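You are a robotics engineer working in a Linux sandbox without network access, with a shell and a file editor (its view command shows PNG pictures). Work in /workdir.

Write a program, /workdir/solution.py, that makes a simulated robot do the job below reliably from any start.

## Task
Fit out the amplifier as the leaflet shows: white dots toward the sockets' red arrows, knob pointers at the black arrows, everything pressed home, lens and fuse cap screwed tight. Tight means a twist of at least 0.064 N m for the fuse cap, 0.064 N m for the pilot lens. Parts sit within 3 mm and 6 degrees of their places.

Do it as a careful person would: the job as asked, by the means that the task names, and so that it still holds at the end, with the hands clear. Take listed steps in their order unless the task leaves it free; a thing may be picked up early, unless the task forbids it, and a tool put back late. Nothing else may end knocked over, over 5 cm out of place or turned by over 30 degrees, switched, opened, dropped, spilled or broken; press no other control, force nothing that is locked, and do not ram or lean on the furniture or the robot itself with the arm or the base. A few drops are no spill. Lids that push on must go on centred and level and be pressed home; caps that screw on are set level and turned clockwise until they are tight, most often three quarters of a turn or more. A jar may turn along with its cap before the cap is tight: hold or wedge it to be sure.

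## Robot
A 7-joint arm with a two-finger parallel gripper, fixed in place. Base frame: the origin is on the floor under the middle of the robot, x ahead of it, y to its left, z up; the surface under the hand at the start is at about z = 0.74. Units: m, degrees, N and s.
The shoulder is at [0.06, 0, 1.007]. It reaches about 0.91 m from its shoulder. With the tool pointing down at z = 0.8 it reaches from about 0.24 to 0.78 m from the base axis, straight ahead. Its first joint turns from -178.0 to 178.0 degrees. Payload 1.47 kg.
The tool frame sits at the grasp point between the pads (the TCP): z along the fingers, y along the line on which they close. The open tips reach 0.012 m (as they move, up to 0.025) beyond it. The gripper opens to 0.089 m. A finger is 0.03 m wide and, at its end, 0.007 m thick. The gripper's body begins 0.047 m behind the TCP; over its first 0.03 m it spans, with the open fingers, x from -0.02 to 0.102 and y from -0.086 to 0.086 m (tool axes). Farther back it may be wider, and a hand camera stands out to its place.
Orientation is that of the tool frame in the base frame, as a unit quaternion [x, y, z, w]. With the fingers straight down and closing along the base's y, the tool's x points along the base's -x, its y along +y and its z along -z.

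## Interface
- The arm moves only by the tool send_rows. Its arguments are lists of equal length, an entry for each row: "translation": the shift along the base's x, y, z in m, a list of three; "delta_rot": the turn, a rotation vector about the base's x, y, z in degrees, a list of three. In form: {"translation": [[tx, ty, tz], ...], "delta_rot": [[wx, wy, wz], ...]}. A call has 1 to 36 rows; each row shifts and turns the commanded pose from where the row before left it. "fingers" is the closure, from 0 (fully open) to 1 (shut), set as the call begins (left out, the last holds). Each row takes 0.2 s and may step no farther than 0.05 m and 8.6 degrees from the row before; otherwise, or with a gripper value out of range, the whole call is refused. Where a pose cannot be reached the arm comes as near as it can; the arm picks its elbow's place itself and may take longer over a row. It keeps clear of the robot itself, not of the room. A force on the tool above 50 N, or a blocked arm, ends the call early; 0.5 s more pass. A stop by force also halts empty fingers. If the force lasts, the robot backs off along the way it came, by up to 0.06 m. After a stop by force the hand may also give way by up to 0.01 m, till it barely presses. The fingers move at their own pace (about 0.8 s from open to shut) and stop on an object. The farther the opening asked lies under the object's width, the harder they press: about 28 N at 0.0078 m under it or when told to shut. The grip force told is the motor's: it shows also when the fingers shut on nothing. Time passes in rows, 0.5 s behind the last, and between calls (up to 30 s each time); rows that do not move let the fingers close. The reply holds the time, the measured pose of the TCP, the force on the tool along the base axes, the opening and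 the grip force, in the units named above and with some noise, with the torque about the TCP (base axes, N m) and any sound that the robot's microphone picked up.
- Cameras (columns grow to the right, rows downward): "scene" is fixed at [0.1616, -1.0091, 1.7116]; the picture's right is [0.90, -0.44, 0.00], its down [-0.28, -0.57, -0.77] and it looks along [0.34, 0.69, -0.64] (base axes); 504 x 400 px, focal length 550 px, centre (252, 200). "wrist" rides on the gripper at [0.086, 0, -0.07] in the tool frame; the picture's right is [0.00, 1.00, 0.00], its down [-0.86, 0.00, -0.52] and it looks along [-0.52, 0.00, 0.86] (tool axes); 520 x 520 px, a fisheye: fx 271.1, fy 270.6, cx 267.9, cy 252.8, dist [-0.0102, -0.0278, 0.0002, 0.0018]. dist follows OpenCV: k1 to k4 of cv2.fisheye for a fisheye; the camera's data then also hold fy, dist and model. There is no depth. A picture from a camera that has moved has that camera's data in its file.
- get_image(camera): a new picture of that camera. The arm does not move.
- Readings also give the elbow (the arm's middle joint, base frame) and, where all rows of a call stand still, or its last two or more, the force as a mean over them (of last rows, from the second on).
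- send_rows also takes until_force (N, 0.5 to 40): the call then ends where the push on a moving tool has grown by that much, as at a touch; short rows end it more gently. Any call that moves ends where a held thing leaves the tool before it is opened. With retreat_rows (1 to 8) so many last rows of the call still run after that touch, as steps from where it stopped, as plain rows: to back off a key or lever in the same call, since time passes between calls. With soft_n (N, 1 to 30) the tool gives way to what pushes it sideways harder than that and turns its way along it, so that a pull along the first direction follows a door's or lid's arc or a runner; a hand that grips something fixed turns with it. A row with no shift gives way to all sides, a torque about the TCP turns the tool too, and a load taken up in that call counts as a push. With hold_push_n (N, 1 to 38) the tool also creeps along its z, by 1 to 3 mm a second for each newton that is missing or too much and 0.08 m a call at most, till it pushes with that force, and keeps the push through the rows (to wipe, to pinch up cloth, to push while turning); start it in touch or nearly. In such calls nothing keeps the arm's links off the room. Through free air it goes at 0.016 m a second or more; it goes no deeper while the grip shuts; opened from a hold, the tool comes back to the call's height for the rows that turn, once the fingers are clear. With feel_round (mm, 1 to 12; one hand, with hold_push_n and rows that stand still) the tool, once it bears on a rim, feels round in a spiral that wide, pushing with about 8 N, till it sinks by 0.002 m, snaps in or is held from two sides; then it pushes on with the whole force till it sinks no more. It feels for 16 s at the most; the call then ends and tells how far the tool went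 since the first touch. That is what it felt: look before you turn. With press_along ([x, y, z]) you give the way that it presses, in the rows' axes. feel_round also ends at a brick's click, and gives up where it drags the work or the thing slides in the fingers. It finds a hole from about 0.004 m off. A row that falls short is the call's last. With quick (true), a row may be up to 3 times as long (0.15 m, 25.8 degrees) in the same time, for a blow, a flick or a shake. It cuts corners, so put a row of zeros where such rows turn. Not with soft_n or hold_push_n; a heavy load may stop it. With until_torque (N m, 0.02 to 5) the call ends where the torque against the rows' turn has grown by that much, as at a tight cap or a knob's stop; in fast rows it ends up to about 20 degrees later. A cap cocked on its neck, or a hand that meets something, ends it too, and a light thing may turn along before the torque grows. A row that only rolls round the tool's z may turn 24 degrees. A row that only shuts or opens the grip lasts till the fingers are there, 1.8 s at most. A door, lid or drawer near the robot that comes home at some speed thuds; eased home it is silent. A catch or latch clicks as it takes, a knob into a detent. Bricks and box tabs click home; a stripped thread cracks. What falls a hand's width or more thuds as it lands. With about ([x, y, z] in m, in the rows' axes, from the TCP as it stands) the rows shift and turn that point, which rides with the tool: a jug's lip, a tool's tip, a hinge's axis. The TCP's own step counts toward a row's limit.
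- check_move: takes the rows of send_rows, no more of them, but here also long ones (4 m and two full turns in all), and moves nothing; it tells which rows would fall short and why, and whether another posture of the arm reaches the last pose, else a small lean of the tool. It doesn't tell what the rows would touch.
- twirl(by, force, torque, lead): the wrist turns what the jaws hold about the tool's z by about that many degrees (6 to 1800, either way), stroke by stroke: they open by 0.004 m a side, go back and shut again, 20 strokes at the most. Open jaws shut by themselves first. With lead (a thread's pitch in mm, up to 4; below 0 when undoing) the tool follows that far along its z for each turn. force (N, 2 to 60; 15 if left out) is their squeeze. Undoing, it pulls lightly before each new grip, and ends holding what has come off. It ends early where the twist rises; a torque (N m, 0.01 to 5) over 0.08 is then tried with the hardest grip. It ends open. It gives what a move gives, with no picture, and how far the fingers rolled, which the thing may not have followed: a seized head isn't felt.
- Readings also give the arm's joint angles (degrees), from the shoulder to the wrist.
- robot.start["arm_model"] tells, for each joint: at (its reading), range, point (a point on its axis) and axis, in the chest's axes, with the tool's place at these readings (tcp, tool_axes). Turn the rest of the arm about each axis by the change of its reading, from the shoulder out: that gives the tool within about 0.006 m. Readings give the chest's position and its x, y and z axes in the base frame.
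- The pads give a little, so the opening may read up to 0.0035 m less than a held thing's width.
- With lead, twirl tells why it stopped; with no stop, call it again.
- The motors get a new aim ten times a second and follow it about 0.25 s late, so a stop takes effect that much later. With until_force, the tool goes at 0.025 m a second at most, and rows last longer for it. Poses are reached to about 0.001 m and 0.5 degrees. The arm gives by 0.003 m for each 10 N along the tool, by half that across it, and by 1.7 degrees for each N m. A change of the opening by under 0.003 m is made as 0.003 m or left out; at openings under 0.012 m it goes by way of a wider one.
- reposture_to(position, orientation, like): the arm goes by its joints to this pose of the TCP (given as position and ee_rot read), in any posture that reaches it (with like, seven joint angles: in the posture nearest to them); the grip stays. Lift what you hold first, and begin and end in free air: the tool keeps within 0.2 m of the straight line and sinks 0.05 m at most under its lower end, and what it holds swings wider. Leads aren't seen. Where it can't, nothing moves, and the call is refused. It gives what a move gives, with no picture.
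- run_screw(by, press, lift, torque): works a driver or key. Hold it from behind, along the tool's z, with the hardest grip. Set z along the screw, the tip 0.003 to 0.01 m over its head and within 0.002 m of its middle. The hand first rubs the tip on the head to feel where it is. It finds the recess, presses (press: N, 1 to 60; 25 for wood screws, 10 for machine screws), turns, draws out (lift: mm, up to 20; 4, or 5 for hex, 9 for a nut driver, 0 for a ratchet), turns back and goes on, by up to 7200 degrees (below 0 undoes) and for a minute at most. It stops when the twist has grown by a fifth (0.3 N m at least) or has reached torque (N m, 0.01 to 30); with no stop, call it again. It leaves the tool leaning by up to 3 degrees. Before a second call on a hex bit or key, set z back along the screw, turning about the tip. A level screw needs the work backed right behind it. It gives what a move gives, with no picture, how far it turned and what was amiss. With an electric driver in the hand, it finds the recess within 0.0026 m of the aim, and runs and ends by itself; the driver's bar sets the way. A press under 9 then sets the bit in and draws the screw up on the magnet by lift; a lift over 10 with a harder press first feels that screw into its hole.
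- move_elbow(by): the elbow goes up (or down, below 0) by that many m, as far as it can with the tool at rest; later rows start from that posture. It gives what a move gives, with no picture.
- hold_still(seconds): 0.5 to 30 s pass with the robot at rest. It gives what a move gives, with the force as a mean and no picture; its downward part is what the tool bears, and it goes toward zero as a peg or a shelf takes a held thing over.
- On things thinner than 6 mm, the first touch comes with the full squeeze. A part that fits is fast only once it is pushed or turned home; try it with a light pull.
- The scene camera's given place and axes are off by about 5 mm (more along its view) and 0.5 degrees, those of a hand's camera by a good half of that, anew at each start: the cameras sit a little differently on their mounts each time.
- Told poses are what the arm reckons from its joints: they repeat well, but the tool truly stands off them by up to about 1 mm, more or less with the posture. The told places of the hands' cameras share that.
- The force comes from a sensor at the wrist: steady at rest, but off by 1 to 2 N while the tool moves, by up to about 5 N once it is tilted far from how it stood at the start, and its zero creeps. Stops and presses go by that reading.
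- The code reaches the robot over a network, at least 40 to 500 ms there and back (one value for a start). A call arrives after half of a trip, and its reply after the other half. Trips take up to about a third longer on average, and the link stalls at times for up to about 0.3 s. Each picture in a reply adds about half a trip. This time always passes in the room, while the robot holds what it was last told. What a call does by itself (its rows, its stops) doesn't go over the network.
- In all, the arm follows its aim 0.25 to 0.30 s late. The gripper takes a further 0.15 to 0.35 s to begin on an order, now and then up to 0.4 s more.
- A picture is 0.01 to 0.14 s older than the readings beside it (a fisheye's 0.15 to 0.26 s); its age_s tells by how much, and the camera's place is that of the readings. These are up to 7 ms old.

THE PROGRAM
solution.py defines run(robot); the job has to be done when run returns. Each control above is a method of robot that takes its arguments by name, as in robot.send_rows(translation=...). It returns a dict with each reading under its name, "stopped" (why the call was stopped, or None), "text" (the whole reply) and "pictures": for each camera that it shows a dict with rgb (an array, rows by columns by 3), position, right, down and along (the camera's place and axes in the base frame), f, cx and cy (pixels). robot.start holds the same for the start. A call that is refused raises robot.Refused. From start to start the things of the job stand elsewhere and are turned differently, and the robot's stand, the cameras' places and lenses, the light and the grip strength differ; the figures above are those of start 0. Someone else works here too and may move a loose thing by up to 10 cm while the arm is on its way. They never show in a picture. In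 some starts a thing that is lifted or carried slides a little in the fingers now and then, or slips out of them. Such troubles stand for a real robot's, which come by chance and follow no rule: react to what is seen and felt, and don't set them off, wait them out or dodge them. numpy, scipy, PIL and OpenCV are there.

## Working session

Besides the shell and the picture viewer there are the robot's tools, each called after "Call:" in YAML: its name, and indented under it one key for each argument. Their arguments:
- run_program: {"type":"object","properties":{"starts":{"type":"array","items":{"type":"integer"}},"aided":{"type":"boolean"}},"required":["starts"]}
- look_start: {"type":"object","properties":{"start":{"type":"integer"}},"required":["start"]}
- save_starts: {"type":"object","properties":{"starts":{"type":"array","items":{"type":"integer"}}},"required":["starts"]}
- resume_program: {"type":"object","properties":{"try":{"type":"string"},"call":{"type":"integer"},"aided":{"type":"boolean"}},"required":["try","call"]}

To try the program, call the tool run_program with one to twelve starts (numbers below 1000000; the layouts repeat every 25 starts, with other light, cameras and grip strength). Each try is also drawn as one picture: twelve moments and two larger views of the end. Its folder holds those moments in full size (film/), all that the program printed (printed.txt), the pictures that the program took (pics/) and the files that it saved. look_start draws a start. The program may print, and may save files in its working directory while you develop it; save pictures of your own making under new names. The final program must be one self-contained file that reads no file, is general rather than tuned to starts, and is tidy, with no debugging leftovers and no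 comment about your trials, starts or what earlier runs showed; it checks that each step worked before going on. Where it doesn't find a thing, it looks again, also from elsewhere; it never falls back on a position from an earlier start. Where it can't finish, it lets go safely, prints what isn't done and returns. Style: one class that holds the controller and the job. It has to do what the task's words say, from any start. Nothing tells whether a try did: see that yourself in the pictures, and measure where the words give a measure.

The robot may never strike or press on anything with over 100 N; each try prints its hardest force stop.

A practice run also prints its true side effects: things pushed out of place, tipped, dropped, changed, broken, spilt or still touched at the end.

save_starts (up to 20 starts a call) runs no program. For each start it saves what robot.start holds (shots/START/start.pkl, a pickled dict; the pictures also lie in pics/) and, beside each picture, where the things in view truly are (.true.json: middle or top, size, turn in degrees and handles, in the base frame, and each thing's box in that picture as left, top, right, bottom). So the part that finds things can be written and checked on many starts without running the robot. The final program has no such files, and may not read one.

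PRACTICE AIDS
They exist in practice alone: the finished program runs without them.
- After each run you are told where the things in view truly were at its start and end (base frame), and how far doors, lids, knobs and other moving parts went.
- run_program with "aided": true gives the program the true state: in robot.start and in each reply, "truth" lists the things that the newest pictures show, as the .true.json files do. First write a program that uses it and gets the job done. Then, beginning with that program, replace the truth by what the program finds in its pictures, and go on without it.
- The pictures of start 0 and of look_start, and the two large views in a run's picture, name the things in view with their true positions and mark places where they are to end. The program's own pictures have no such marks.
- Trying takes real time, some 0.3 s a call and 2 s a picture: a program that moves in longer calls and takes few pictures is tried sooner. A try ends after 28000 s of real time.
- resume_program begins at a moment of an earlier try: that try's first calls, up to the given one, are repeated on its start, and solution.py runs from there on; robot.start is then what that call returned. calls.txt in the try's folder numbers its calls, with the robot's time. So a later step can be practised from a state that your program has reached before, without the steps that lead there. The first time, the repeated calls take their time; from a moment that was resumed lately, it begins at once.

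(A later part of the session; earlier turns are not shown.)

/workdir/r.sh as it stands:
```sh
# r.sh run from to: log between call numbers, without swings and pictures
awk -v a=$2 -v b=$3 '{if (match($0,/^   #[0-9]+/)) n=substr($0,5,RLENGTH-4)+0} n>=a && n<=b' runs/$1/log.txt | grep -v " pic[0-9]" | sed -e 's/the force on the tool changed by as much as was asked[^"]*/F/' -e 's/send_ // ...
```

```bash
cd /workdir && ls -l --time-style=full-iso runs/038_*/printed.txt | awk '{print $7,$9}' | cut -c1-8,19- ; grep -nE "^[<>!MTP]|heard: (pop|crash|thud|crack)|pop|left the tool" runs/038_start198/log.txt | grep -vE "STROKE|confirm|check_chassis" | awk -F: '$1>1309' | cut -c1-190 | head -70; sh r.sh 038_start198 636 660 XXX 200
```

```text
06:06:36 runs/038_start177/printed.txt
05:57:01 runs/038_start178/printed.txt
05:45:13 runs/038_start180/printed.txt
05:50:54 runs/038_start182/printed.txt
05:45:20 runs/038_start184/printed.txt
05:42:02 runs/038_start185/printed.txt
05:51:29 runs/038_start186/printed.txt
05:52:01 runs/038_start189/printed.txt
05:50:43 runs/038_start190/printed.txt
05:54:07 runs/038_start194/printed.txt
06:22:47 runs/038_start198/printed.txt
05:49:49 runs/038_start199/printed.txt
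1312:< end_is_closed False  
1313:< plan_hop shiel hop(3.5/0.0 final) lean 21>75 end K[-225.  494.  779.] pitch 75  
1314:> take shiel hop(3.5/0.0 rest) call 1192
1329:< lower  above 3.0 
1341:< locate . K[-225.9  496.1  779. ] tilt 0 head -30.0 q0.53 TRUE d[ 1.1 -2.8  0.1] tilt 180 yaw 116.0 ft [0.74, 0.818] cpu4
1347:< end_is_closed False  
1348:< plan_hop shiel hop(7.4/0.0 rest) lean 45>45 end K[-225.  494.  760.] pitch 134  
1349:> take shiel hop(7.4/0.0 rest) call 1225
1359:   #1235 t2355 swing K[-214.  529.  914.] q[ 62  35   2  79 -19  98 -21] dq1 ['heard: thud', 'stopped: the held thing left the tool; the commanded pose is now the measured one']
1360:! travel a move was stopped: the held thing left the tool; the commanded pose is now the measured one
1361:! lower a move was stopped: the held thing left the tool; the commanded pose is now the measured one
1362:! put_in a move was stopped: the held thing left the tool; the commanded pose is now the measured one
1363:> recover call 1235
1369:MOVED valve shield [-171.5  599.2  760.1] tilt 90 yaw 154.0 call 1242
1371:> put_in shield [ -8.  62. 805.] 72 8 call 1242
1383:< locate . K[-173.3  602.1  759.5] tilt 90 head -176.1 q0.55 TRUE d[ 0.9 -2.2  0.5] tilt 90 yaw 154.0 ft [0.732, 0.787] cpu3
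1389:< end_is_closed True  
1390:< plan_hop shiel hop(3.5/0.0 final) lean 59>30 end K[-226.  495.  779.] pitch 30  
1391:> take shiel hop(3.5/0.0 rest) call 1263
1408:< lower  above -1.9 cpu4
1419:< locate . K[-225.3  494.9  779. ] tilt 0 head -0.0 q0.89 TRUE d[ 0.7 -0.9  0.1] tilt 0 yaw -147.0 ft [0.74, 0.818] cpu3
1425:< end_is_closed True  
1426:< plan_fit shiel hop(0.3/0.2 final) lean 0>0 end K[ -8.  62. 844.] pitch 0  
1427:> take shiel hop(0.3/0.2 final) call 1297
1440:< lower  above 12.9 
1446:< seat  above 3.3 
1460:< press -0.70 {'snap'} 
1464:MOVED valve shield [ -8.5  60.5 843.1] tilt 0 yaw 124.0 call 1333
1466:> put_in guard [ -8. -73. 803.] 40 9 call 1333
1472:< locate . K[ 101.9 -312.8  770.2] tilt 90 head -120.5 q0.95 TRUE d[-1.3 -1.5 -0.1] tilt 90 yaw -121.0 ft [0.748, 0.792] cpu3
1473:< plan_hop guard hop(10.3/0.0 rest) lean 29>60 end K[-195. -226.  808.] pitch 90  cpu10
1474:> take guard hop(10.3/0.0 rest) call 1340
1489:< lower  above 1.3 
1496:MOVED valve guard [-194.1 -225.5  807.1] tilt 89 yaw 180.0 call 1360
1501:< locate . K[-192.5 -223.9  806. ] tilt 88 head 165.5 q0.79 TRUE d[-1.6 -1.7  1.1] tilt 89 yaw 180.0 ft [0.738, 0.876] cpu2
1502:< plan_hop guard hop(4.3/0.0 final) lean 73>15 end K[ -8. -73. 854.] pitch 15  cpu8
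1503:> take guard hop(4.3/0.0 final) call 1365
1512:   #1374 t2629 swing K[  -7. -116. 1052.] q[ -31   12    1   90   13   77 -124] dq1 ['heard: pop']
1516:< lower  above 9.8 
1521:< seat  above 2.6 
1535:< press 1.20 {'snap', 'pop'} 
1536:> reopen . call 1396
1541:MOVED valve guard [ -8.7 -75.  855.1] tilt 0 yaw 90.0 call 1401
1556:< press 0.70 set() 
1575:< press -0.20 set() 
1594:< press -0.80 set() 
1614:< press -0.80 set() 
1634:< press 1.10 set() 
1640:> put_in fuse [ -64. -118.  806.] 19 12 call 1498
1647:< locate . K[ -75.2 -210.9  765. ] tilt 0 head 0.2 q0.63 TRUE d[-0.9 -1.3 -0.9] tilt 0 yaw -90.0 ft [0.748, 0.78] 
1648:< plan_hop fuse hop(1.1/0.0 final) lean 0>0 end K[ -64. -118.  822.] pitch 0  
1649:> take fuse hop(1.1/0.0 final) call 1506
1664:< lower  above 17.4 
1671:< seat  above 5.7 
1684:< press 0.00 set() 
1688:MOVED cartridge fuse [ -64.9 -120.2  822.1] tilt 0 yaw -179.0 call 1543
1690:> screw_on lens [-64. -55. 807.] 12 5.20 call 1543
1695:< locate . K[-100.6 -321.5  757.5] tilt 0 head -1.7 q0.68 TRUE d[-1.3 -2.  -0.4] tilt 0 yaw 115.0 ft [0.748, 0.767] cpu2
1696:< plan_screw lens hop(14.7/12.9 final) lean 15>15 end K[-64. -55. 816.] pitch 15 40.0 
1697:< plan_hop lens hop(4.3/0.0 final) lean 0>0 end K[-196. -225.  749.] pitch 0  cpu3
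1698:> take lens hop(4.3/0.0 rest) call 1549
1711:< lower  above 0.0 
1716:MOVED pilot lens [-195.5 -227.1  750.1] tilt 0 yaw 117.0 call 1566
1720:< locate . K[-194.5 -225.5  749.5] tilt 0 head 90.0 q0.63 TRUE d[-1.  -1.6  0.6] tilt 0 yaw 117.0 ft [0.74, 0.759] 
1721:< plan_screw lens hop(14.8/13.0 final) lean 15>15 end K[-64. -55. 816.] pitch 15 40.0 
1722:> take lens hop(14.8/13.0 final) call 1570
1733:< lower  above 5.0 
1840:TIGHT 0.148
1848:< press 0.30 set() 
1852:MOVED pilot lens [-64.9 -55.6 817.1] tilt 0 yaw 48.0 call 1725
 #636 t1220 swing K[-209. 519. 883.] q[ 71 51 -2 66 -32 113 145] dq2 
 #637 t1221 swing K[-205. 532. 968.] q[ 71 42 -2 66 -32 114 145] dq2 
 #638 t1223 swing K[-195. 527. 866.] q[ 56 25 1 100 -10 70 152] dq1 
MOVED valve shield [-193.9 463.6 779.1] tilt 0 yaw 101.0 call 640
 #641 t1228 K[-194.6 526.6 911.4] F[ 0.5 -0.9 -1.1] w46.7/0 u10 
 #642 t1232 K[-194.9 526.6 956.5] F[ 0.4 -1. -1.7] w46.7/0 u10 
 #643 t1234 swing K[-195. 527. 1027.] q[ 56 19 2 81 -10 94 148] dq2 
 #644 t1235 swing K[-200. 517. 1115.] q[ 56 9 2 82 -10 94 148] dq2 
 #645 t1237 swing K[-148. 460. 945.] q[ 30 13 0 107 33 74 112] dq0 
 #646 t1238 swing K[-147. 460. 874.] q[ 30 19 0 112 35 66 106] dq0 
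< locate . K[-194.2 465.3 779. ] tilt 0 head 0.0 q0.84 TRUE d[ 0.3 -1.7 0.1] tilt 0 yaw 101.0 ft [0.74, 0.818] cpu5
 #649 t1245 K[-147.2 459.8 920.1] F[ 0. -0.7 -1.4] w46.7/0 u10 
 #650 t1248 K[-147.4 459.7 964.7] F[ 0.4 -0.6 -1.7] w46.7/0 u10 
 #651 t1252 K[-147.2 460.3 1009.6] F[ 0.6 -0.3 -1.5] w46.7/0 u10 
! travel no clear way for the arm
! end_is_closed no clear way for the arm
! put_in no clear way for the arm
> recover call 651
 #653 t1255 K[-147.3 459.8 1040.1] F[ 0.5 -0.4 -1.8] w46.7/0 u15 
 #654 t1258 swing K[ -1. 32. 927.] q[ -4 21 -2 96 -9 78 147] dq2 
< check_chassis [ 565.4 -117.5 -0.1] 0.21 
> put_in shield [ -8. 125. 805.] 72 8 call 656
 #657 t1264 K[ -0.7 29.8 971.5] F[ 0.6 -0.4 -1.6] w46.7/0 u10 
 #658 t1268 K[ -1.1 30.5 1016.5] F[ 0.5 -0.4 -1.9] w46.7/0 u10 
 #659 t1272 K[ -1.4 30.1 1062.2] F[ 0.6 -0.4 -1.9] w46.7/0 u10 
! travel no clear way for the arm
> survey . shield call 659
 #660 t1274 swing K[-56. 29. 966.] q[ -3 8 -3 106 -10 80 147] dq3 
```

```bash
cd /workdir && cat src/40_camera.py src/55_marks.py
```

```text
    # ------------------------------------------------------------------------------ cameras

    @staticmethod
    def camera_pose(picture):
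        axes = Rotation.from_matrix(np.transpose([picture["right"], picture["down"], picture["along"]]))
        return pose(1000 * np.array(picture["position"]), axes.as_matrix())

    def make_view(self, picture):
        """A picture with its camera's data, and a mask of the pixels that show the room."""
        rgb = np.asarray(picture["rgb"], np.float32)
        told, on_hand = self.camera_pose(picture), picture.get("model") == "fisheye"
        view = SimpleNamespace(rgb=rgb, told=told, pose=told @ self.eye if on_hand else told, fx=picture["f"],
                               fy=picture.get("fy", picture["f"]), cx=picture["cx"], cy=picture["cy"],
                               dist=picture["dist"] if on_hand else None, tool=self.tool())
        mask = np.ones(rgb.shape[:2], np.uint8)
        if on_hand:
            dark = cv2.blur(rgb.max(2), (3, 3)) < 6
            labels = cv2.connectedComponents(dark.astype(np.uint8))[1]
            corners = np.isin(labels, labels[[0, 0, -1, -1], [0, -1, 0, -1]]) & dark
            mask[cv2.dilate(corners.astype(np.uint8), np.ones((9, 9))) > 0] = 0
            for side in (-1, 1):
                inner = np.vstack([grid((-16, 16), (0, 8), (0, -20)), grid((-16, 16), (0, 13), (-21, -40))]).T
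                for corner in (inner[:, :3], inner[:, 3:], np.transpose(grid((-18, 18), (0, 45), (-40, -90)))):
                    edge = (corner + [0, self.width() / 2 - 1, fingertips(self.width()) + 1]) * [1, side, 1]
                    hull = cv2.convexHull(project(view, apply(view.tool, edge)).astype(np.int32))
                    cv2.fillConvexPoly(mask, hull, 0)
            mask[int(project(view, apply(view.tool, (20, 0, -45)))[1]) - 4:] = 0
        view.mask = mask.astype(np.float32)
        return view

    def snap(self, camera="wrist"):
        self.rest()
        return self.make_view(self.robot.get_image(camera=camera)["pictures"][camera])

    def look(self, target, reach, solids, sight=-Z, apart_from=(), spin=None, aims=((-0.3, 0, 1),)):
        """Takes a picture of the target from about that far and along about that line of sight.

        The aims are the directions from the camera, in the tool's axes, in which the target may lie.
        """
        choices = grid(np.arange(0, 360, 30), (0, 15, 30, 45), (1, 1.25, 1.6), np.arange(0, 360, 30), range(len(aims)))
        azimuth, slant, extra, roll, aim = (choice[(choices[1] > 0) | (choices[0] == 0)] for choice in choices)
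        lines = (along((0, 0, 0), sight) @ turn(Z, azimuth) @ turn(Y, slant))[:, :3, 2]
        eyes = target - (reach * extra)[:, None] * lines
        tools = along(eyes, lines, level(roll)) @ invert(along(self.mount[:3, 3], np.array(aims)[aim.astype(int)]))
        joints, cost = self.postures(tools, solids)
        cost += slant / 12 + (extra - 1) * 5 + np.maximum(lean(-tools[:, :3, 2]) - 45, 0) / 15 + 0.3 * (aim > 0)
        cost += np.where(clearance(tools, np.vstack([hand_balls(self.opening), self.load]), solids) < 15, np.inf, 0)
        rays = np.linspace(eyes, target - 45 * lines, 14, axis=1)
        cost += 0.4 * np.maximum(15 - distance(rays, solids).min(1), 0)
        for view in apart_from:
            apart = np.degrees(np.arccos(np.clip(lines @ unit(target - view.pose[:3, 3]), -1, 1)))
            cost += np.maximum(32 - apart, 0) / 4
        if spin is not None:
            cost += np.abs(wrap(joints[:, 6] - spin)) / 20
        best = np.argmin(cost)
        if not np.isfinite(cost[best]):
            raise RuntimeError("no place for the camera")
        self.travel(joints[best], solids)
        return self.snap()

    # ------------------------------------------------------------------------------ finding the kit

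    @staticmethod
    def match_chassis(view, centre, radius, yaws, step):
        """The best fit of the chassis's top to a view near a place: its score and pose."""
        x, y = plan_view(np.eye(4), 96, 160, step)[..., :2].transpose(2, 0, 1)
        model = np.tile(np.float32([75, 90, 110]), x.shape + (1,))
        model[(x > PANEL[0]) & (x < PANEL[1]) & (np.abs(y) < PANEL[3])] = 215, 200, 155
        model[(x > 37) & (x < 89) & (np.abs(np.abs(y) - 111) < 35)] = 40, 40, 42
        for sx, sy in SOCKETS:
            model[np.hypot(x - sx, y - sy) < 17] = 190, 185, 172
        model, best = cv2.GaussianBlur(model, (0, 0), 1.0), (-1.0, None)
        for yaw in yaws:
            frame = pose((centre[0], centre[1], 0)) @ turn(Z, yaw)
            pixels = project(view, plan_view(frame @ pose((0, 0, PLATE + 5)), 96 + radius, 160 + radius, step))
            plan = cv2.GaussianBlur(sample(view.rgb, pixels), (0, 0), 0.8)
            seen = cv2.matchTemplate(sample(view.mask, pixels), np.ones(x.shape, np.float32), cv2.TM_CCORR) / x.size
            score = np.where(seen > 0.6, cv2.matchTemplate(plan, model, cv2.TM_CCOEFF_NORMED), 0)
            i, j = np.unravel_index(np.argmax(score), score.shape)
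            if score[i, j] > best[0]:
                best = score[i, j], frame @ pose((i * step - radius, j * step - radius, 0))
        return best

    def chassis_edges(self, view, amp, reach):
        """Rim points of the gold panel and the empty sockets, their outward normals and where the view shows them."""
        x0, x1, y0, y1 = PANEL
        z = PLATE - 0.3
        rim = [(x, y, z, side, 0, 0) for x, side in ((x0, -1), (x1, 1)) for y in np.linspace(y0 + 6, y1 - 6, 40)]
        rim += [(x, y, z, 0, side, 0) for y, side in ((y0, -1), (y1, 1)) for x in np.linspace(x0 + 5, x1 - 5, 12)]
        rim += [(*((x, y, SOCKET_TOP) + 16.35 * out), *out)
                for x, y in SOCKETS for out in level(np.arange(-150.0, 151, 15))]
        rim = np.array(rim)
        points, eye = apply(amp, rim[:, :3]), view.pose[:3, 3]
        pixels = project(view, points)
        tangent = unit(project(view, points + np.cross(Z, rim[:, 3:]) @ amp[:3, :3].T) - pixels)
        normal = tangent[:, ::-1] * [-1, 1]
        offsets = np.arange(-reach - 1, reach + 1.01, 0.25)
        line = pixels[:, None] + offsets[:, None] * normal[:, None]
        profile = sum(sample(view.rgb[..., :2].sum(2), line + k * tangent[:, None]) for k in (-1, 0, 1)) / 6
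        fall = cv2.GaussianBlur(profile[:, :-8] - profile[:, 8:], (9, 1), 2.0)
        peak = np.clip(fall.argmax(1), 1, fall.shape[1] - 2)
        a, b, c = (fall[np.arange(len(fall)), peak + k] for k in (-1, 0, 1))
        found = offsets[peak + 4] + 0.125 * (a - c) / np.minimum(a - 2 * b + c, -1e-6)
        blockers = placed(amp, CHASSIS[1:] + FITTINGS[6:]) + self.part_solids()
        rays = points[:, None] + np.arange(3, 150, 6)[:, None] * unit(eye - points)[:, None]
        good = ((b > 12) & (b >= a) & (b >= c) & (sample(view.mask, line).min(1) > 0.99)
                & (distance(rays, blockers).min(1) > 2) & (lean(eye - points) < 60))
        return rim[good, :3], normal[good], (pixels + found[:, None] * normal)[good]

    def register(self, views, amp, calibrate=False, height_known=True):
        """Fits the chassis's pose, and if asked the hand camera's mount, to edges in the views."""
        def unpack(v):
            frame = amp @ pose(v[:3] * [1, 1, not height_known]) @ turn(Z, v[3])
            return frame, pose(v[5:8]) @ turn(v[8:]) if calibrate else self.eye

        def misfit(v):
            frame, eye = unpack(v)
            out = []
            for view, (rim, normal, pixels) in zip(views, edges):
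                view.pose = view.told @ eye
                out.append(((project(view, apply(frame, rim)) - pixels) * normal).sum(1) + v[4])
            return np.concatenate(out + [v * stiffness])

        stiffness = np.array([0.01, 0.01, 1, 0.01, 1] + [0.3, 0.3, 0.3, 1, 1, 1] * calibrate)
        v = np.zeros(len(stiffness))
        for reach in (10, 6, 3, 2) if calibrate else (6, 3, 2):
            frame, eye = unpack(v)
            for view in views:
                view.pose = view.told @ eye
            edges = [self.chassis_edges(view, frame, reach) for view in views]
            v = least_squares(misfit, v, loss="cauchy", f_scale=reach / 5).x
        errors = np.abs(misfit(v)[:-len(v)])
        if (errors < 1).sum() < max(30, 0.6 * len(errors)):
            raise RuntimeError("the chassis isn't seen well")
        return unpack(v)

    def find_kit(self):
        """Finds the chassis in the room, then measures it and the hand camera's mount from close by."""
        views = [self.make_view(picture) for picture in self.robot.start["pictures"].values()]
        for attempt in range(4):
            score, frame = max((self.match_chassis(view, (450, 0), 600, np.arange(0, 360, 5), 6) for view in views),
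                               key=lambda match: match[0])
            self.bench = self.amp = frame
            try:
                if score > 0.6:
                    return self.measure_kit()
            except RuntimeError:
                pass
            slab = [box(-1500, 1500, -1500, 1500, 600, 1010)]
            views = [self.look(500 * level(50.0 * (attempt - 1)) + TABLE * Z, 420, slab), self.snap("scene")]
        raise RuntimeError("the amplifier wasn't found")

    def measure_kit(self):
        solids = self.solids() + placed(self.bench, [box(-500, 500, -600, 600, 600, 865)])
        views = [self.look(apply(self.amp, (0, 0, PLATE)), 260, solids)]
        score, frame = self.match_chassis(views[0], self.amp[:2, 3], 48, heading(self.amp[:, 0]) + np.arange(-6, 7), 2)
        if score < 0.7:
            raise RuntimeError("the chassis isn't where it seemed to be")
        self.bench = self.amp = frame
        for y, sight, spin in ((60, (0.4, 0, -1), 140), (-60, (0.4, 0, -1), -140),
                               (-60, (0, 0.4, -1), -70), (60, (0, -0.4, -1), 70)):
            views.append(self.look(apply(frame, (-20, y, PLATE)), 190, solids, frame[:3, :3] @ sight, spin=spin))
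        self.bench = self.amp = frame = self.register(views, frame, calibrate=True, height_known=False)[0]
        height = self.press(apply(frame, (15, 15, PLATE)))
        if abs(height) > 5:
            raise RuntimeError("the chassis isn't as high as it seemed to be")
        self.amp, self.eye = self.register(views, pose(height * Z) @ frame, calibrate=True)
        self.bench = self.amp
        for part in self.parts:
            part.at = self.stand(part.kind)

    def inspect(self, part):
        """Looks at a loose part from two sides and corrects its pose; gives the views, or None if it isn't there."""
        kind = part.kind
        for _ in range(3):
            target, solids, reach = middle(kind, part.at), self.solids(), 140 + kind.height / 2
            aslant = (kind.keyed or kind is FUSE) and lean(part.at[:3, 2]) < 20
            try:
                views = [self.look(target, reach, solids, 0.7 * aslant * unit(target * [1, 1, 0]) - Z)]
                views.append(self.look(target, reach, solids, apart_from=views))
            except RuntimeError:
                return None
            quality, at = self.detect(part, views, target, (15 + kind.height / 2,) * 2)
            if quality < kind.least:
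                quality, at = self.detect(part, views, target, (150, 150))
            if quality < kind.least:
                return None
            swapped = kind is KNOB and at[:3, 2] @ part.at[:3, 2] < -0.5
            part.at, part.quality = upturned(kind, at) if swapped else at, quality
            if np.linalg.norm(middle(kind, at) - target) < 40:
                return views
        return None

    def matches(self, part, views, refuted):
        """The poses that a survey's views show for a part, best first; each is added to the refuted places."""
        for _ in range(5):
            part.at = None
            fits = [self.detect(part, views, apply(self.bench, centre), reach, refuted) for centre, reach in REGIONS]
            quality, at = max(fits, key=lambda fit: fit[0])
            if quality < 0.15:
                break
            refuted.append(middle(part.kind, at))
            yield at

    def candidates(self, part):
        """The poses in which a loose part may be found: its last one, then those that surveys show."""
        if part.at is not None:
            yield part.at
        refuted = []
        for stations in SURVEYS:
            part.at = None
            yield from self.matches(part, self.survey(stations, part), refuted)

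    def reconsider(self, part):
        """What can't be taken may be no part at all: a match elsewhere takes its place, if it is about as good."""
        at, quality, centre, part.misses = part.at, part.quality, middle(part.kind, part.at), 0
        for part.at in self.matches(part, self.survey(SURVEYS[0], part), [centre]):
            if (self.inspect(part) and part.quality > quality - 0.15
                    and np.linalg.norm(middle(part.kind, part.at) - centre) > 35):
                return
        part.at, part.quality = at, quality

    def locate(self, part):
        """Finds a loose part and its neighbours from close by; searches the bench if it is gone."""
        for part.at in self.candidates(part):
            views = self.inspect(part)
            if views:
                self.follow_neighbours(part, views)
                return views
        part.at = None
        raise RuntimeError(f"the {part.kind.name} wasn't found")

    def follow_neighbours(self, part, views):
        for other in self.parts:
            if other is not part and other.at is not None and not other.fitted and other.kind is not FUSE:
                centre = middle(other.kind, other.at)
                reach = 50 + (other.kind.height + part.kind.height) / 2
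                if np.linalg.norm(centre - middle(part.kind, part.at)) < reach:
                    quality, at = self.detect(other, views, centre, (40, 40))
                    if quality > other.kind.least and np.linalg.norm(middle(other.kind, at) - centre) < 50:
                        other.at = at

    def dot_in(self, view, part):
        """The heading of a standing valve's white dot, if the view shows it, and the heading that it is seen from."""
        at = along(part.at[:3, 3], part.at[:3, 2], view.pose[:3, 3] - part.at[:3, 3])
        shifts = np.arange(-2.5, 2.51, 0.1)
        scores = self.rate(part.kind.collar, at @ pose(np.outer(shifts, Y)), [self.read(view)], None)
        at = at @ pose(np.average(shifts, weights=np.exp(40 * (scores - scores.max()))) * Y)
        at = along(at[:3, 3], at[:3, 2], view.pose[:3, 3] - at[:3, 3])
        height, angle = np.meshgrid(np.arange(10, 36.1, 0.4), np.arange(-75, 75.1, 1.5), indexing="ij")
        pixels = project(view, apply(at, 15.5 * level(angle) + height[..., None] * Z))
        band = sample(view.rgb / np.float32(self.white), pixels).min(2)
        y, x = np.mgrid[-11:12, -11:12] * 0.4
        disc, ring = np.hypot(x, y) < 2.2, (np.hypot(x, y) > 3.7) & (np.hypot(x, y) < 4.6)
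        inner = cv2.erode(band, disc.astype(np.uint8))
        outer = cv2.filter2D(band, -1, np.float32(ring / ring.sum()))
        contrast = (inner - outer) / (outer + 0.15) * (np.abs(height - part.kind.dot) < 4) * (np.abs(angle) < 58)
        i, j = np.unravel_index(contrast.argmax(), contrast.shape)
        facing = heading(at[:3, 0])
        if contrast[i, j] < 0.25:
            return None, facing
        near = np.hypot(height - height[i, j], (angle - angle[i, j]) * 0.27) < 4.2
        weight = np.clip(band - (inner[i, j] + outer[i, j]) / 2, 0, inner[i, j] - outer[i, j]) * near
        return facing + np.average(angle, weights=weight), facing

    def look_for_dot(self, part, side):
        """Looks at a standing valve from a heading, and gives what dot_in does."""
        target = apply(part.at, part.kind.dot * Z) + 15 * level(side)
        return self.dot_in(self.look(target, 150, self.solids(), -level(side) - 1.1 * Z, aims=WIDE_AIMS), part)

    def find_dot(self, part):
        """Looks round a standing valve and turns its pose so that x points to its dot; tells whether that was seen."""
        foot, headings, seen, sightings = part.at[:3, 3], np.arange(0, 360, 10), [], []
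        side = heading(self.shoulder - foot)
        for _ in range(7):
            dot, facing = self.look_for_dot(part, side)
            if dot is not None:
                sightings.append((abs(wrap(dot - facing)), dot))
                if abs(wrap(dot - facing)) < 28 or abs(wrap(dot - side)) < 8:
                    break
            seen += [facing, side]
            unseen = np.abs(wrap(headings[:, None] - np.array(seen))).min(1)
            side = dot if dot is not None else headings[np.minimum(unseen, 90).argmax()]
        if sightings:
            part.at = along(foot, part.at[:3, 2], level(min(sightings)[1]))
        return bool(sightings)

    def end_is_closed(self, end):
        """Looks at an end of a shield, given as a pose with z outward, for the lid with its small hole."""
        view = self.look(end[:3, 3], 150, self.solids(), -end[:3, 2] - 0.8 * Z, aims=WIDE_AIMS)
        x, y = grid(np.arange(-5, 5.1, 0.5), np.arange(-5, 5.1, 0.5))
        circles = np.array([2.4, 4.5, 7.2, 9.5])[:, None, None] * level(np.arange(0.0, 360, 15))
        circles = circles + np.stack([x, y, 0 * x], -1)[:, None, None]
        logs = np.log(sample(view.rgb, project(view, apply(end, circles))) + 10)
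        core, inner, outer, face = np.moveaxis(logs @ TO_COLOUR.T * [1, 3, 3], 1, 0)
        step = np.percentile(((outer - inner) * unit((outer - inner).mean(1, keepdims=True))).sum(2), 20, axis=1)
        ratio = (step / (np.linalg.norm([inner - core, face - outer], axis=3).sum(0).mean(1) + 0.04)).max()
        return ratio > 0.6

    def find_open_end(self, shield):
        """Turns a shield's pose so that its foot is the open end."""
        ends = [shield.at @ pose(SHIELD.height * Z), shield.at @ turn(X, 180)]
        outlook = [distance(apply(end, 30 * Z)[None] + 20 * Z, self.solids(shield))[0]
                   + 30 * end[:3, 2] @ (3 * Z + unit((self.shoulder - end[:3, 3]) * [1, 1, 0])) for end in ends]
        which = np.argmax(outlook)
        if self.end_is_closed(ends[which]) == bool(which):
            shield.at = upturned(SHIELD, shield.at)

    @staticmethod
    def pointer_in(view, at):
        """The heading of the dark line on a standing knob, if the view shows it."""
        top, grey = apply(at, KNOB.height * Z), view.rgb.sum(2)
        along_line, across = np.arange(3, 8.6, 0.25), np.arange(-2.4, 2.41, 0.1)
        strip = along_line[:, None, None] * X + across[:, None] * Y
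        frames = pose(top) @ turn(Z, np.arange(0, 360, 5))
        shades = sample(grey, project(view, apply(frames, strip.reshape(-1, 3)))).reshape(len(frames), *strip.shape[:2])
        light = np.median(shades)
        best = shades[..., np.abs(across) < 1].mean((1, 2)).argmin()
        if shades[best].min(1).mean() > 0.8 * light:
            return None
        frame = frames[best]
        for _ in range(3):
            shade = sample(grey, project(view, apply(frame, strip)))
            dark = np.maximum(0.8 * np.percentile(shade, 75, axis=1) + 0.2 * shade.min(1) - shade.T, 0)
            slope, offset = np.polyfit(along_line, across @ dark / (dark.sum(0) + 1e-6), 1)
            frame = frame @ pose(offset * Y) @ turn(Z, np.degrees(np.arctan(slope)))
        return heading(frame[:3, 0])

    def find_pointer(self, knob, views):
        """Turns the pose of a standing knob so that x is its pointer; with no pointer on top it stands on its head."""
        at = pose(middle(KNOB, knob.at) - KNOB.height / 2 * Z)
        pointers = [level(angle) for angle in (self.pointer_in(view, at) for view in views) if angle is not None]
        knob.at = along(at[:3, 3], Z, sum(pointers)) if pointers else upturned(KNOB, at)

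    def check_chassis(self):
        """Measures the chassis's place anew, since it stands loose."""
        view = self.look(apply(self.amp, (-55, 0, PLATE)), 215, self.solids())
        try:
            amp = self.register([view], self.amp)[0]
        except RuntimeError:
            yaws = heading(self.amp[:, 0]) + np.arange(-20, 21, 2)
            rough = self.match_chassis(view, self.amp[:2, 3], 120, yaws, 2)[1]
            amp = self.register([view], pose(self.amp[2, 3] * Z) @ rough)[0]
        amp[2, 3] = self.amp[2, 3]
        for part in self.parts:
            if part.fitted:
                part.at = amp @ invert(self.amp) @ part.at
        self.amp = amp
```

```bash
cd /workdir && cat src/50_see.py
```

```text
    # ------------------------------------------------------------------------------ finding parts

    def read(self, view):
        """Adds to a view how much each pixel speaks for each material, its edges, and how far it sees freely."""
        if hasattr(view, "votes"):
            return view
        ground = self.backdrop(view)
        smooth = cv2.GaussianBlur(view.rgb, (0, 0), 0.6)
        near = (view.depth > 0) & (view.depth < (2000 if view.dist is None else 500))
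        table, board, leads = ground == 0, ground == 1, ground == 2
        for pixels, tint in ((board & near, (0.61, 0.51, 0.43)), (table & near, 1)):
            if pixels.sum() > 4000:
                tints = smooth[pixels][::5]
                brightness = tints.sum(1)
                low, high = np.percentile(brightness, (45, 80))
                self.white = tints[(brightness >= low) & (brightness <= high)].mean(0) / tint
        colour = cv2.transform(np.log(smooth / np.float32(self.white) / 1.04 + 0.04), TO_COLOUR)
        plain = np.float32((table | leads) & (view.depth > 0) & (np.abs(colour) < (0.7, 0.12, 0.14)).all(2))
        sums = cv2.GaussianBlur(plain[::4, ::4, None] * np.dstack([plain, colour[..., 1:]])[::4, ::4], (0, 0), 11)
        local_tint = enlarge(sums[..., 1:] / (sums[..., :1] + 0.01), view)  # the light's colour varies over the table
        colour[..., 1:] -= (table | leads)[..., None] * local_tint
        likely = likelihoods(colour, board & near, (smooth.max(2) > 250) & (smooth.min(2) > 200))
        view.bare = np.float32(table & (likely["table"] > 20))

        # On the plain table, faint edges and anything with much shading may be those of polished metal.
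        contrast = colour * np.float32([1, 2.5, 2.5])
        dx, dy = (cv2.Sobel(contrast, cv2.CV_32F, *order, scale=0.125) for order in ((1, 0), (0, 1)))
        gain = cv2.blur(np.float32(1 + 1.65 * table), (3, 3))
        view.slopes = np.dstack([(dx * dx).sum(2), 2 * (dx * dy).sum(2), (dy * dy).sum(2), gain])
        shading = np.hypot(*(cv2.GaussianBlur(slope[..., 0], (0, 0), 1.2) for slope in (dx, dy)))
        dull = 1 - table * (1 - 1 / (1 + (cv2.GaussianBlur(shading, (0, 0), 2) / 0.018) ** 4))

        behind = np.zeros(ground.shape, np.float32)
        for index, (_, _, names) in enumerate(BACKDROPS):
            region = cv2.dilate((ground == index).astype(np.uint8), np.ones((5, 5)))
            behind = np.maximum(behind, region * np.max([likely[name] for name in names], 0))
        view.votes = np.float32([
            likely[name] / (likely[name] + behind * (dull if name == "metal" else 1) + 5 * (name != "any")) - 0.3
            for name in MATERIALS])
        unknown = ground == len(BACKDROPS)  # against an unknown backdrop only the vivid colours tell anything
        view.votes[:3, unknown], view.votes[3:, unknown] = np.maximum(view.votes[:3, unknown], 0), 0
        return view

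    def backdrop(self, view):
        """Adds to a view how far each pixel sees into the empty kit; tells which of the backdrops it shows there."""
        groups = [placed(self.amp if on_chassis else self.bench, solids) for on_chassis, solids, _ in BACKDROPS]
        groups.append(placed(self.bench, SURROUNDINGS))
        view.rays = pixel_rays(view, 2)
        depth, which = cast(view.pose[:3, 3], view.rays, [solid for solids in groups for solid in solids])
        group = np.repeat([*range(len(groups)), len(BACKDROPS)], [len(solids) for solids in groups] + [1])[which]
        view.free = view.depth = enlarge(depth, view) * view.mask
        return enlarge(group.astype(np.uint8), view)

    def hide(self, views, part):
        """Keeps the pixels that show other parts from counting for this one, unless it is well in front of them."""
        solids = self.part_solids(part)
        if part and part.kind is FUSE:
            solids += placed(self.amp, CHASSIS[1:] + FITTINGS)  # their small glints look much like it
        for view in views:
            depth = cast(view.pose[:3, 3], self.read(view).rays, solids)[0]
            view.free = np.minimum(view.depth, enlarge(depth, view) - 28)

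    @staticmethod
    def evidence(kind, poses, view):
        """How much a view speaks for each pose of a part, and how much it could at best."""
        eye = view.pose[:3, 3]
        if kind.round:
            poses = along(poses[:, :3, 3], poses[:, :3, 2], eye - middle(kind, poses))
        sight = unit(np.einsum("nij,ni->nj", poses[:, :3, :3], eye - middle(kind, poses)))

        def locate(points):
            world = apply(poses, points).astype(np.float32)
            pixels = project(view, world)
            return pixels, sample(view.free, pixels) > np.linalg.norm(world - eye, axis=-1) - 8

        spots, edges = kind.spots, kind.edges
        pixels, seen = locate(spots[:, :3])
        weight = spots[:, 6] * np.where(spots[:, 3:6].any(1), np.maximum(sight @ spots[:, 3:6].T, 0), 1)
        if kind is GUARD:
            ray = apply(invert(poses), eye)[:, None] - spots[:, :3]
            cross = spots[:, :2] + ray[..., :2] * ((100 - spots[:, 2]) / np.maximum(ray[..., 2], 1e-3))[..., None]
            weight *= (spots[:, 2] > 99) | (np.abs(cross) > (68, 22)).any(-1)
        pixels[..., 1] += spots[:, 7] * view.votes.shape[1]
        score = (seen * weight * sample(view.votes.reshape(-1, view.votes.shape[2]), pixels)).sum(1)
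        possible = 0.7 * (weight * (0.25 + 0.75 * seen)).sum(1)

        pixels, seen = locate(edges[:, :3])
        tangent = project(view, apply(poses, edges[:, :3] + edges[:, 3:6])) - pixels
        facing = np.clip(5 * np.maximum(sight @ edges[:, 6:9].T, sight @ edges[:, 9:12].T), 0, 1)
        length = 4 * facing * edges[:, 12] * np.sqrt(np.maximum(1 - (sight @ edges[:, 3:6].T) ** 2, 0))
        tx, ty = np.moveaxis(unit(tangent), -1, 0)
        slopes = sample(view.slopes, pixels)
        across = np.sqrt(np.maximum(slopes[..., 0] * ty * ty - slopes[..., 1] * tx * ty + slopes[..., 2] * tx * tx, 0))
        if kind.name == "shield":
            across *= slopes[..., 3]
        score += (seen * length * (across / (across + 0.08) - 0.25)).sum(1)
        return score, possible + 0.5 * (length * (0.25 + 0.75 * seen)).sum(1)

    def rate(self, kind, poses, views, support):
        """The evidence for poses of a part, less a forfeit where it would float or sink into its support."""
        score, upright = np.zeros(len(poses)), (lean(poses[:, :3, 2]) < 30) & (kind.standing is not None)
        for looks, which in ((kind.standing, upright), (kind, ~upright)):
            if which.any():
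                found, possible = np.sum([self.evidence(looks, poses[which], view) for view in views], 0)
                score[which] = found / (possible + 1)
        score -= upright * (0.1 + lean(poses[:, :3, 2]) / 100)
        if kind is FUSE:  # it can hardly rest aslant, and many a glint would pass for it if it could
            score -= np.abs(np.sin(np.radians(2 * lean(poses[:, :3, 2])))) / 2
        if support:
            resting = along(poses[:, :3, 3], poses[:, :3, 2], -Z) if kind.round else poses
            gaps = distance(apply(resting, kind.skin), support, 5.0)
            upper = kind.skin[:, 2] > kind.height / 2
            low, high = gaps[:, ~upper].min(1), gaps[:, upper].min(1)
            forfeit = (6 * np.maximum(-gaps.min(1) - 0.7, 0)
                       + 2 * np.abs(np.minimum(low, high)) + 0.5 * np.abs(np.maximum(low, high)))
            score -= forfeit / 250
            if kind.round:
                centre = middle(kind, poses)
                raised = centre[:, 2] - self.ground(centre) - kind.radius
                stands = lean(poses[:, :3, 2]) < 20
                if kind.keyed:
                    stands &= np.linalg.norm(poses[:, None, :3, 3] - self.seats(), axis=2).min(1) < 25
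                score -= 0.008 * np.clip(raised - 4, 0, 20) * ~stands
        return score

    def refine(self, kind, at, views, support, spread, rounds=12):
        """Improves a pose by random search; the spread is that of shifts along and turns about its own axes."""
        rng, half = np.random.default_rng(0), pose(kind.height / 2 * Z)
        mean, root, best = np.zeros(6), np.diag(np.asarray(spread, float)), (-np.inf, at)
        for _ in range(rounds):
            noise = rng.standard_normal((24, 6))
            steps = mean + np.vstack([noise, -noise, np.zeros(6)]) @ root.T
            poses = at @ half @ pose(steps[:, :3]) @ turn(steps[:, 3:]) @ invert(half)
            scores = self.rate(kind, poses, views, support)
            order = np.argsort(-scores)[:10]
            if scores[order[0]] > best[0]:
                best = scores[order[0]], poses[order[0]]
            offsets = steps[order] - mean
            values, vectors = np.linalg.eigh(0.3 * root @ root.T + 0.06 * offsets.T @ offsets)
            mean, root = steps[order].mean(0), vectors * np.sqrt(np.maximum(values, 0))
        return best

    def support(self, part):
        """What a part could rest on."""
        fixed = placed(self.bench, GROUND + HOLDERS + BEHIND_LEAFLET) + placed(self.amp, CHASSIS + FITTINGS)
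        return fixed + self.part_solids(part)

    def ground(self, points):
        """The height of the table, the board or the chassis under points."""
        kit, amp = apply(invert(self.bench), points), apply(invert(self.amp), points)
        on_board = (np.abs(kit[..., 0] - 40) < 150) & (np.abs(kit[..., 1]) < 350)
        on_amp = (np.abs(amp[..., 0]) < 95) & (np.abs(amp[..., 1]) < 160)
        return self.bench[2, 3] + np.select([on_amp, on_board], [PLATE, BOARD], TABLE)

    def guesses(self, kind, spot):
        """Rough poses of a part whose key colour shows at a spot."""
        floor = np.array([spot[0], spot[1], self.ground(spot)])
        if kind is GUARD:
            yaw, x, z = grid(np.arange(0, 360, 12), np.arange(-36, 37, 12), (-40, -27, -14))
            lies = turn(X, 90) @ turn(Z, np.array([0, 16, -16, 90])), turn(X, np.array([180]))
            poses = turn(Z, yaw) @ pose(np.stack([x, -z, 0 * x], -1)) @ resting(kind, np.concatenate(lies))[:, None]
            return pose(floor) @ poses.reshape(-1, 4, 4)
        coloured = kind.spots[:, 7] == MATERIALS.index(kind.key)
        key = np.average(kind.spots[coloured, 2], weights=kind.spots[coloured, 6])
        if kind.height > 40:
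            slides = (-16, -8, 0, 8, 16) if kind.key in ("blue", "metal") else (0,)
            yaw, tilt, slide = grid(np.arange(0, 360, 12), (90,), slides)
        else:
            tilts = (30, 90) if kind is KNOB else (30, 90, 135, 165)
            yaw, tilt, slide = grid(np.arange(0, 360, 20), tilts, (kind.height / 2 - key,))
        lying = pose(floor + kind.radius * Z) @ turn(Z, yaw) @ turn(Y, tilt) @ pose(-(key + slide)[:, None] * Z)
        x, y = grid((-6, 0, 6), (-6, 0, 6))
        return np.concatenate([lying, pose(floor + np.stack([x, y, 0 * x], -1))])

    def spots(self, kind, views, centre, reach):
        """Places within reach of the centre where the views show a part's key colour."""
        step = 3
        points = plan_view(pose(centre) @ pose(rot=self.bench[:3, :3]), reach[0], reach[1], step)
        points[..., 2] = self.ground(points) + kind.show
        beside = (points[..., 2] < PLATE - 20 + kind.show) | (max(reach) < 200)
        total, weights, found = 0, 0.05, []
        for view in views:
            pixels, away = project(view, points), view.pose[:3, 3] - points
            span = np.linalg.norm(away, axis=-1)
            weight = (sample(view.free, pixels) > span - 8) * (away[..., 2] / span) ** 6 * (300 / span) ** 2
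            votes = view.votes[[MATERIALS.index(kind.key), -1]]
            total, weights = total + weight[..., None] * sample(np.dstack(votes), pixels), weights + weight
        shares = total / weights[..., None]
        blurred = cv2.GaussianBlur(shares, (0, 0), min(kind.radius, 40) / 2.2 / step)
        if kind is SHIELD.standing:
            blurred = cv2.GaussianBlur(shares, (0, 0), 0.8) - 2 * blurred - 0.6
        for strength in cv2.split(blurred):
            peaks = (strength == cv2.dilate(strength, np.ones((7, 7)))) & (strength > -0.2) & (weights > 0.1) & beside
            found.append(points[peaks][np.argsort(-strength[peaks])])
        return np.vstack([found[0][:6 + 3 * kind.count], found[1][:8 * (kind.height < 40)]])

    def detect(self, part, views, centre, reach, refuted=()):
        """The best pose for a part within reach of the centre, and how well the views bear it out."""
        kind, support, rough = part.kind, self.support(part), []
        self.hide(views, part)
        stand = self.stand(kind)
        if kind is FUSE and part.failed and (part.at is None or np.linalg.norm((part.at - stand)[:3, 3]) > 12):
            refuted = [*refuted, middle(kind, stand)]  # its empty stand looks much like the full one
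        likely = [at for at in (part.last if part.at is None else part.at, stand) if at is not None
                  and np.abs(apply(invert(pose(centre, self.bench[:3, :3])), middle(kind, at))[:2] / reach).max() < 1]
        if kind.standing:
            likely += [upturned(kind, at) for at in likely]
            likely += [pose(spot - kind.height * Z) for spot in self.spots(kind.standing, views, centre, reach)]
        guesses = [self.guesses(kind, spot) for spot in self.spots(kind, views, centre, reach)]
        for poses in guesses + [at[None] for at in likely]:
            near = self.nearest(views, middle(kind, poses[0]))
            scores = self.rate(kind, poses, near, None) + 0.2 * (len(poses) == 1)
            for _ in range(3):
                index = scores.argmax()
                rough.append((scores[index], poses[index], near))
                scores[poses[:, :3, 2] @ poses[index, :3, 2] > 0.75] = -9
        over_table = placed(self.bench, [box(*TABLE_TOP, 700, 1000)])
        rough = [(score, at, near) for score, at, near in rough if distance(middle(kind, at)[None], over_table)[0] < 0
                 and all(np.linalg.norm(middle(kind, at) - place) > 35 for place in refuted)]
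        rough.sort(key=lambda guess: -guess[0])
        spread = [3, 3, 6 if kind.height > 40 else 3] + [8, 8, 12 * (kind is GUARD)]
        fits = [(*self.refine(kind, at, near, support, spread, 8), near)
                for score, at, near in rough[:12] if score > -1]
        board = placed(self.bench, GROUND[1:])
        fits.sort(key=lambda fit: distance(middle(kind, fit[1])[None], board, 200)[0] / 1200 - fit[0])
        fits = [fit for fit in fits if np.linalg.norm(middle(kind, fit[1]) - middle(kind, fits[0][1])) < 60]
        fits = [self.polish(kind, at, near, support) for _, at, near in fits[:2 if kind.round else 5]]
        return max(fits, key=lambda fit: fit[0], default=(0, None))

    def stand(self, kind):
        """The pose of the guard or the fuse in its stand on the board."""
        return self.bench @ STANDS[kind.name] if kind.name in STANDS else None

    def seats(self):
        """Where a valve's foot can stand: in the rings on the board and in the sockets."""
        return np.vstack([apply(self.bench, [(x, y, BOARD + 1) for x, y in RINGS]),
                          apply(self.amp, [(x, y, VALVE_FOOT) for x, y in SOCKETS])])

    def polish(self, kind, at, views, support):
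        """The best pose near a rough one; a part that seems to stand is taken to stand straight."""
        for size in (5.0, 2.0, 1.0)[kind.round:]:
            score, at = self.refine(kind, at, views, support, size * np.array([1, 1, 1, 3, 3, 3 * (kind is GUARD)]), 14)
        stand = self.stand(kind)
        if stand is not None and np.linalg.norm(middle(kind, at) - middle(kind, stand)) < 12 and lean(at[:3, 2]) < 20:
            return score, stand
        seats = self.seats()
        apart = np.linalg.norm(seats - at[:3, 3], axis=1)
        if kind.keyed and lean(at[:3, 2]) < 30 and apart.min() < 25:
            return score + 0.08, pose(seats[apart.argmin()])  # a standing valve shows less of its colour
        on_head = kind in (SHIELD, KNOB, CAP) and lean(at[:3, 2]) > 140
        if on_head or (kind.round and lean(at[:3, 2]) < 40):
            foot = middle(kind, at) * [1, 1, 0]
            foot[2] = self.ground(foot) + kind.keyed
            plumb = along(foot, Z, at[:3, 0])
            plumb = upturned(kind, plumb) if on_head else plumb
            plumb_score, plumb = self.refine(kind, plumb, views, support, [1.5, 1.5, 0, 0, 0, 0])
            foot[:2] = plumb[:2, 3]
            rim = self.ground(foot + (kind.radius - 2) * level(np.arange(0.0, 360, 30)))
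            allowance = 0.2 if self.on_open_ground(kind, foot, support) else 0.07
            if plumb_score > score - allowance and rim.max() < foot[2] + 1:
                return plumb_score, plumb
        return score, at

    @staticmethod
    def on_open_ground(kind, foot, support):
        """Tells whether a part that stands there has nothing but level ground round its foot."""
        ring = foot + (kind.radius + 3) * level(np.arange(0.0, 360, 30))
        return np.abs(distance(ring + 3 * Z, support) - 3).max() < 0.5

    @staticmethod
    def nearest(views, point):
        """The views that show a point best."""
        def merit(view):
            away = view.pose[:3, 3] - point
            span = np.linalg.norm(away)
            ring = point + 20 * level(np.arange(0.0, 360, 60)) + 10 * Z
            return (sample(view.depth, project(view, ring)) > span - 45).mean() * away[2] / span ** 2
        ranked = sorted(views, key=merit, reverse=True)
        return [view for view in ranked[:3] if merit(view) >= 0.25 * merit(ranked[0])]

    def survey(self, stations, sought=None):
        """Looks over the bench and takes stock of what lies there, but for the sought part; gives the views."""
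        solids, views = self.solids() + placed(self.bench, [box(-500, 500, -600, 600, 600, 855)]), []
        for x, y in stations:
            try:
                views.append(self.look(apply(self.bench, (x, y, BOARD)), 310, solids))
            except RuntimeError:
                continue
        if len(views) < 4:
            raise RuntimeError("the bench can't be looked over")
        self.take_stock(views, sought)
        return views

    def check_rings(self, views, loose):
        """Finds the valves that stand in the rings on the board."""
        self.hide(views, None)
        for x, y in RINGS:
            at = self.bench @ pose((x, y, BOARD + 1))
            near = self.nearest(views, at[:3, 3])
            rated = [(self.refine(kind, at, near, None, (1, 1, 0, 0, 0, 0), 4)[0], kind)
                     for kind in KINDS if kind.keyed]
            quality, kind = max(rated, key=lambda pair: pair[0])
            for part in [part for part in loose if part.kind is kind and part.at is None and quality > 0.56][:1]:
                part.at, part.quality = at, quality

    def take_stock(self, views, sought=None):
        """The fuse is too small for these views; it is looked for in its stand from close by."""
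        loose = [part for part in self.parts if not part.fitted and part.kind is not FUSE and part is not sought]
        for part in loose:
            part.at, part.last = None, part.at
        self.check_rings(views, loose)
        for (centre, reach), least in zip(REGIONS, (0.25, 0.4)):
            for part in loose:
                if part.at is None:
                    quality, at = self.detect(part, views, apply(self.bench, centre), reach)
                    part.at, part.quality = at if quality > least else None, quality
        x0, x1, y0, _ = TABLE_TOP
        x, y = grid(np.arange(x0 + 110, x1 - 100, 30), np.arange(y0 + 110, 520, 30))
        spots = apply(self.bench, np.stack([x, y, TABLE + 0 * x], -1))
        discs = spots[:, None] + np.vstack([radius * level(np.arange(0.0, 360, 15)) for radius in (15, 30, 45, 60)])
        bare = np.max([sample(view.bare * view.mask, project(view, discs)) for view in views], 0)
        self.bare = spots[bare.mean(1) > 0.97]
```

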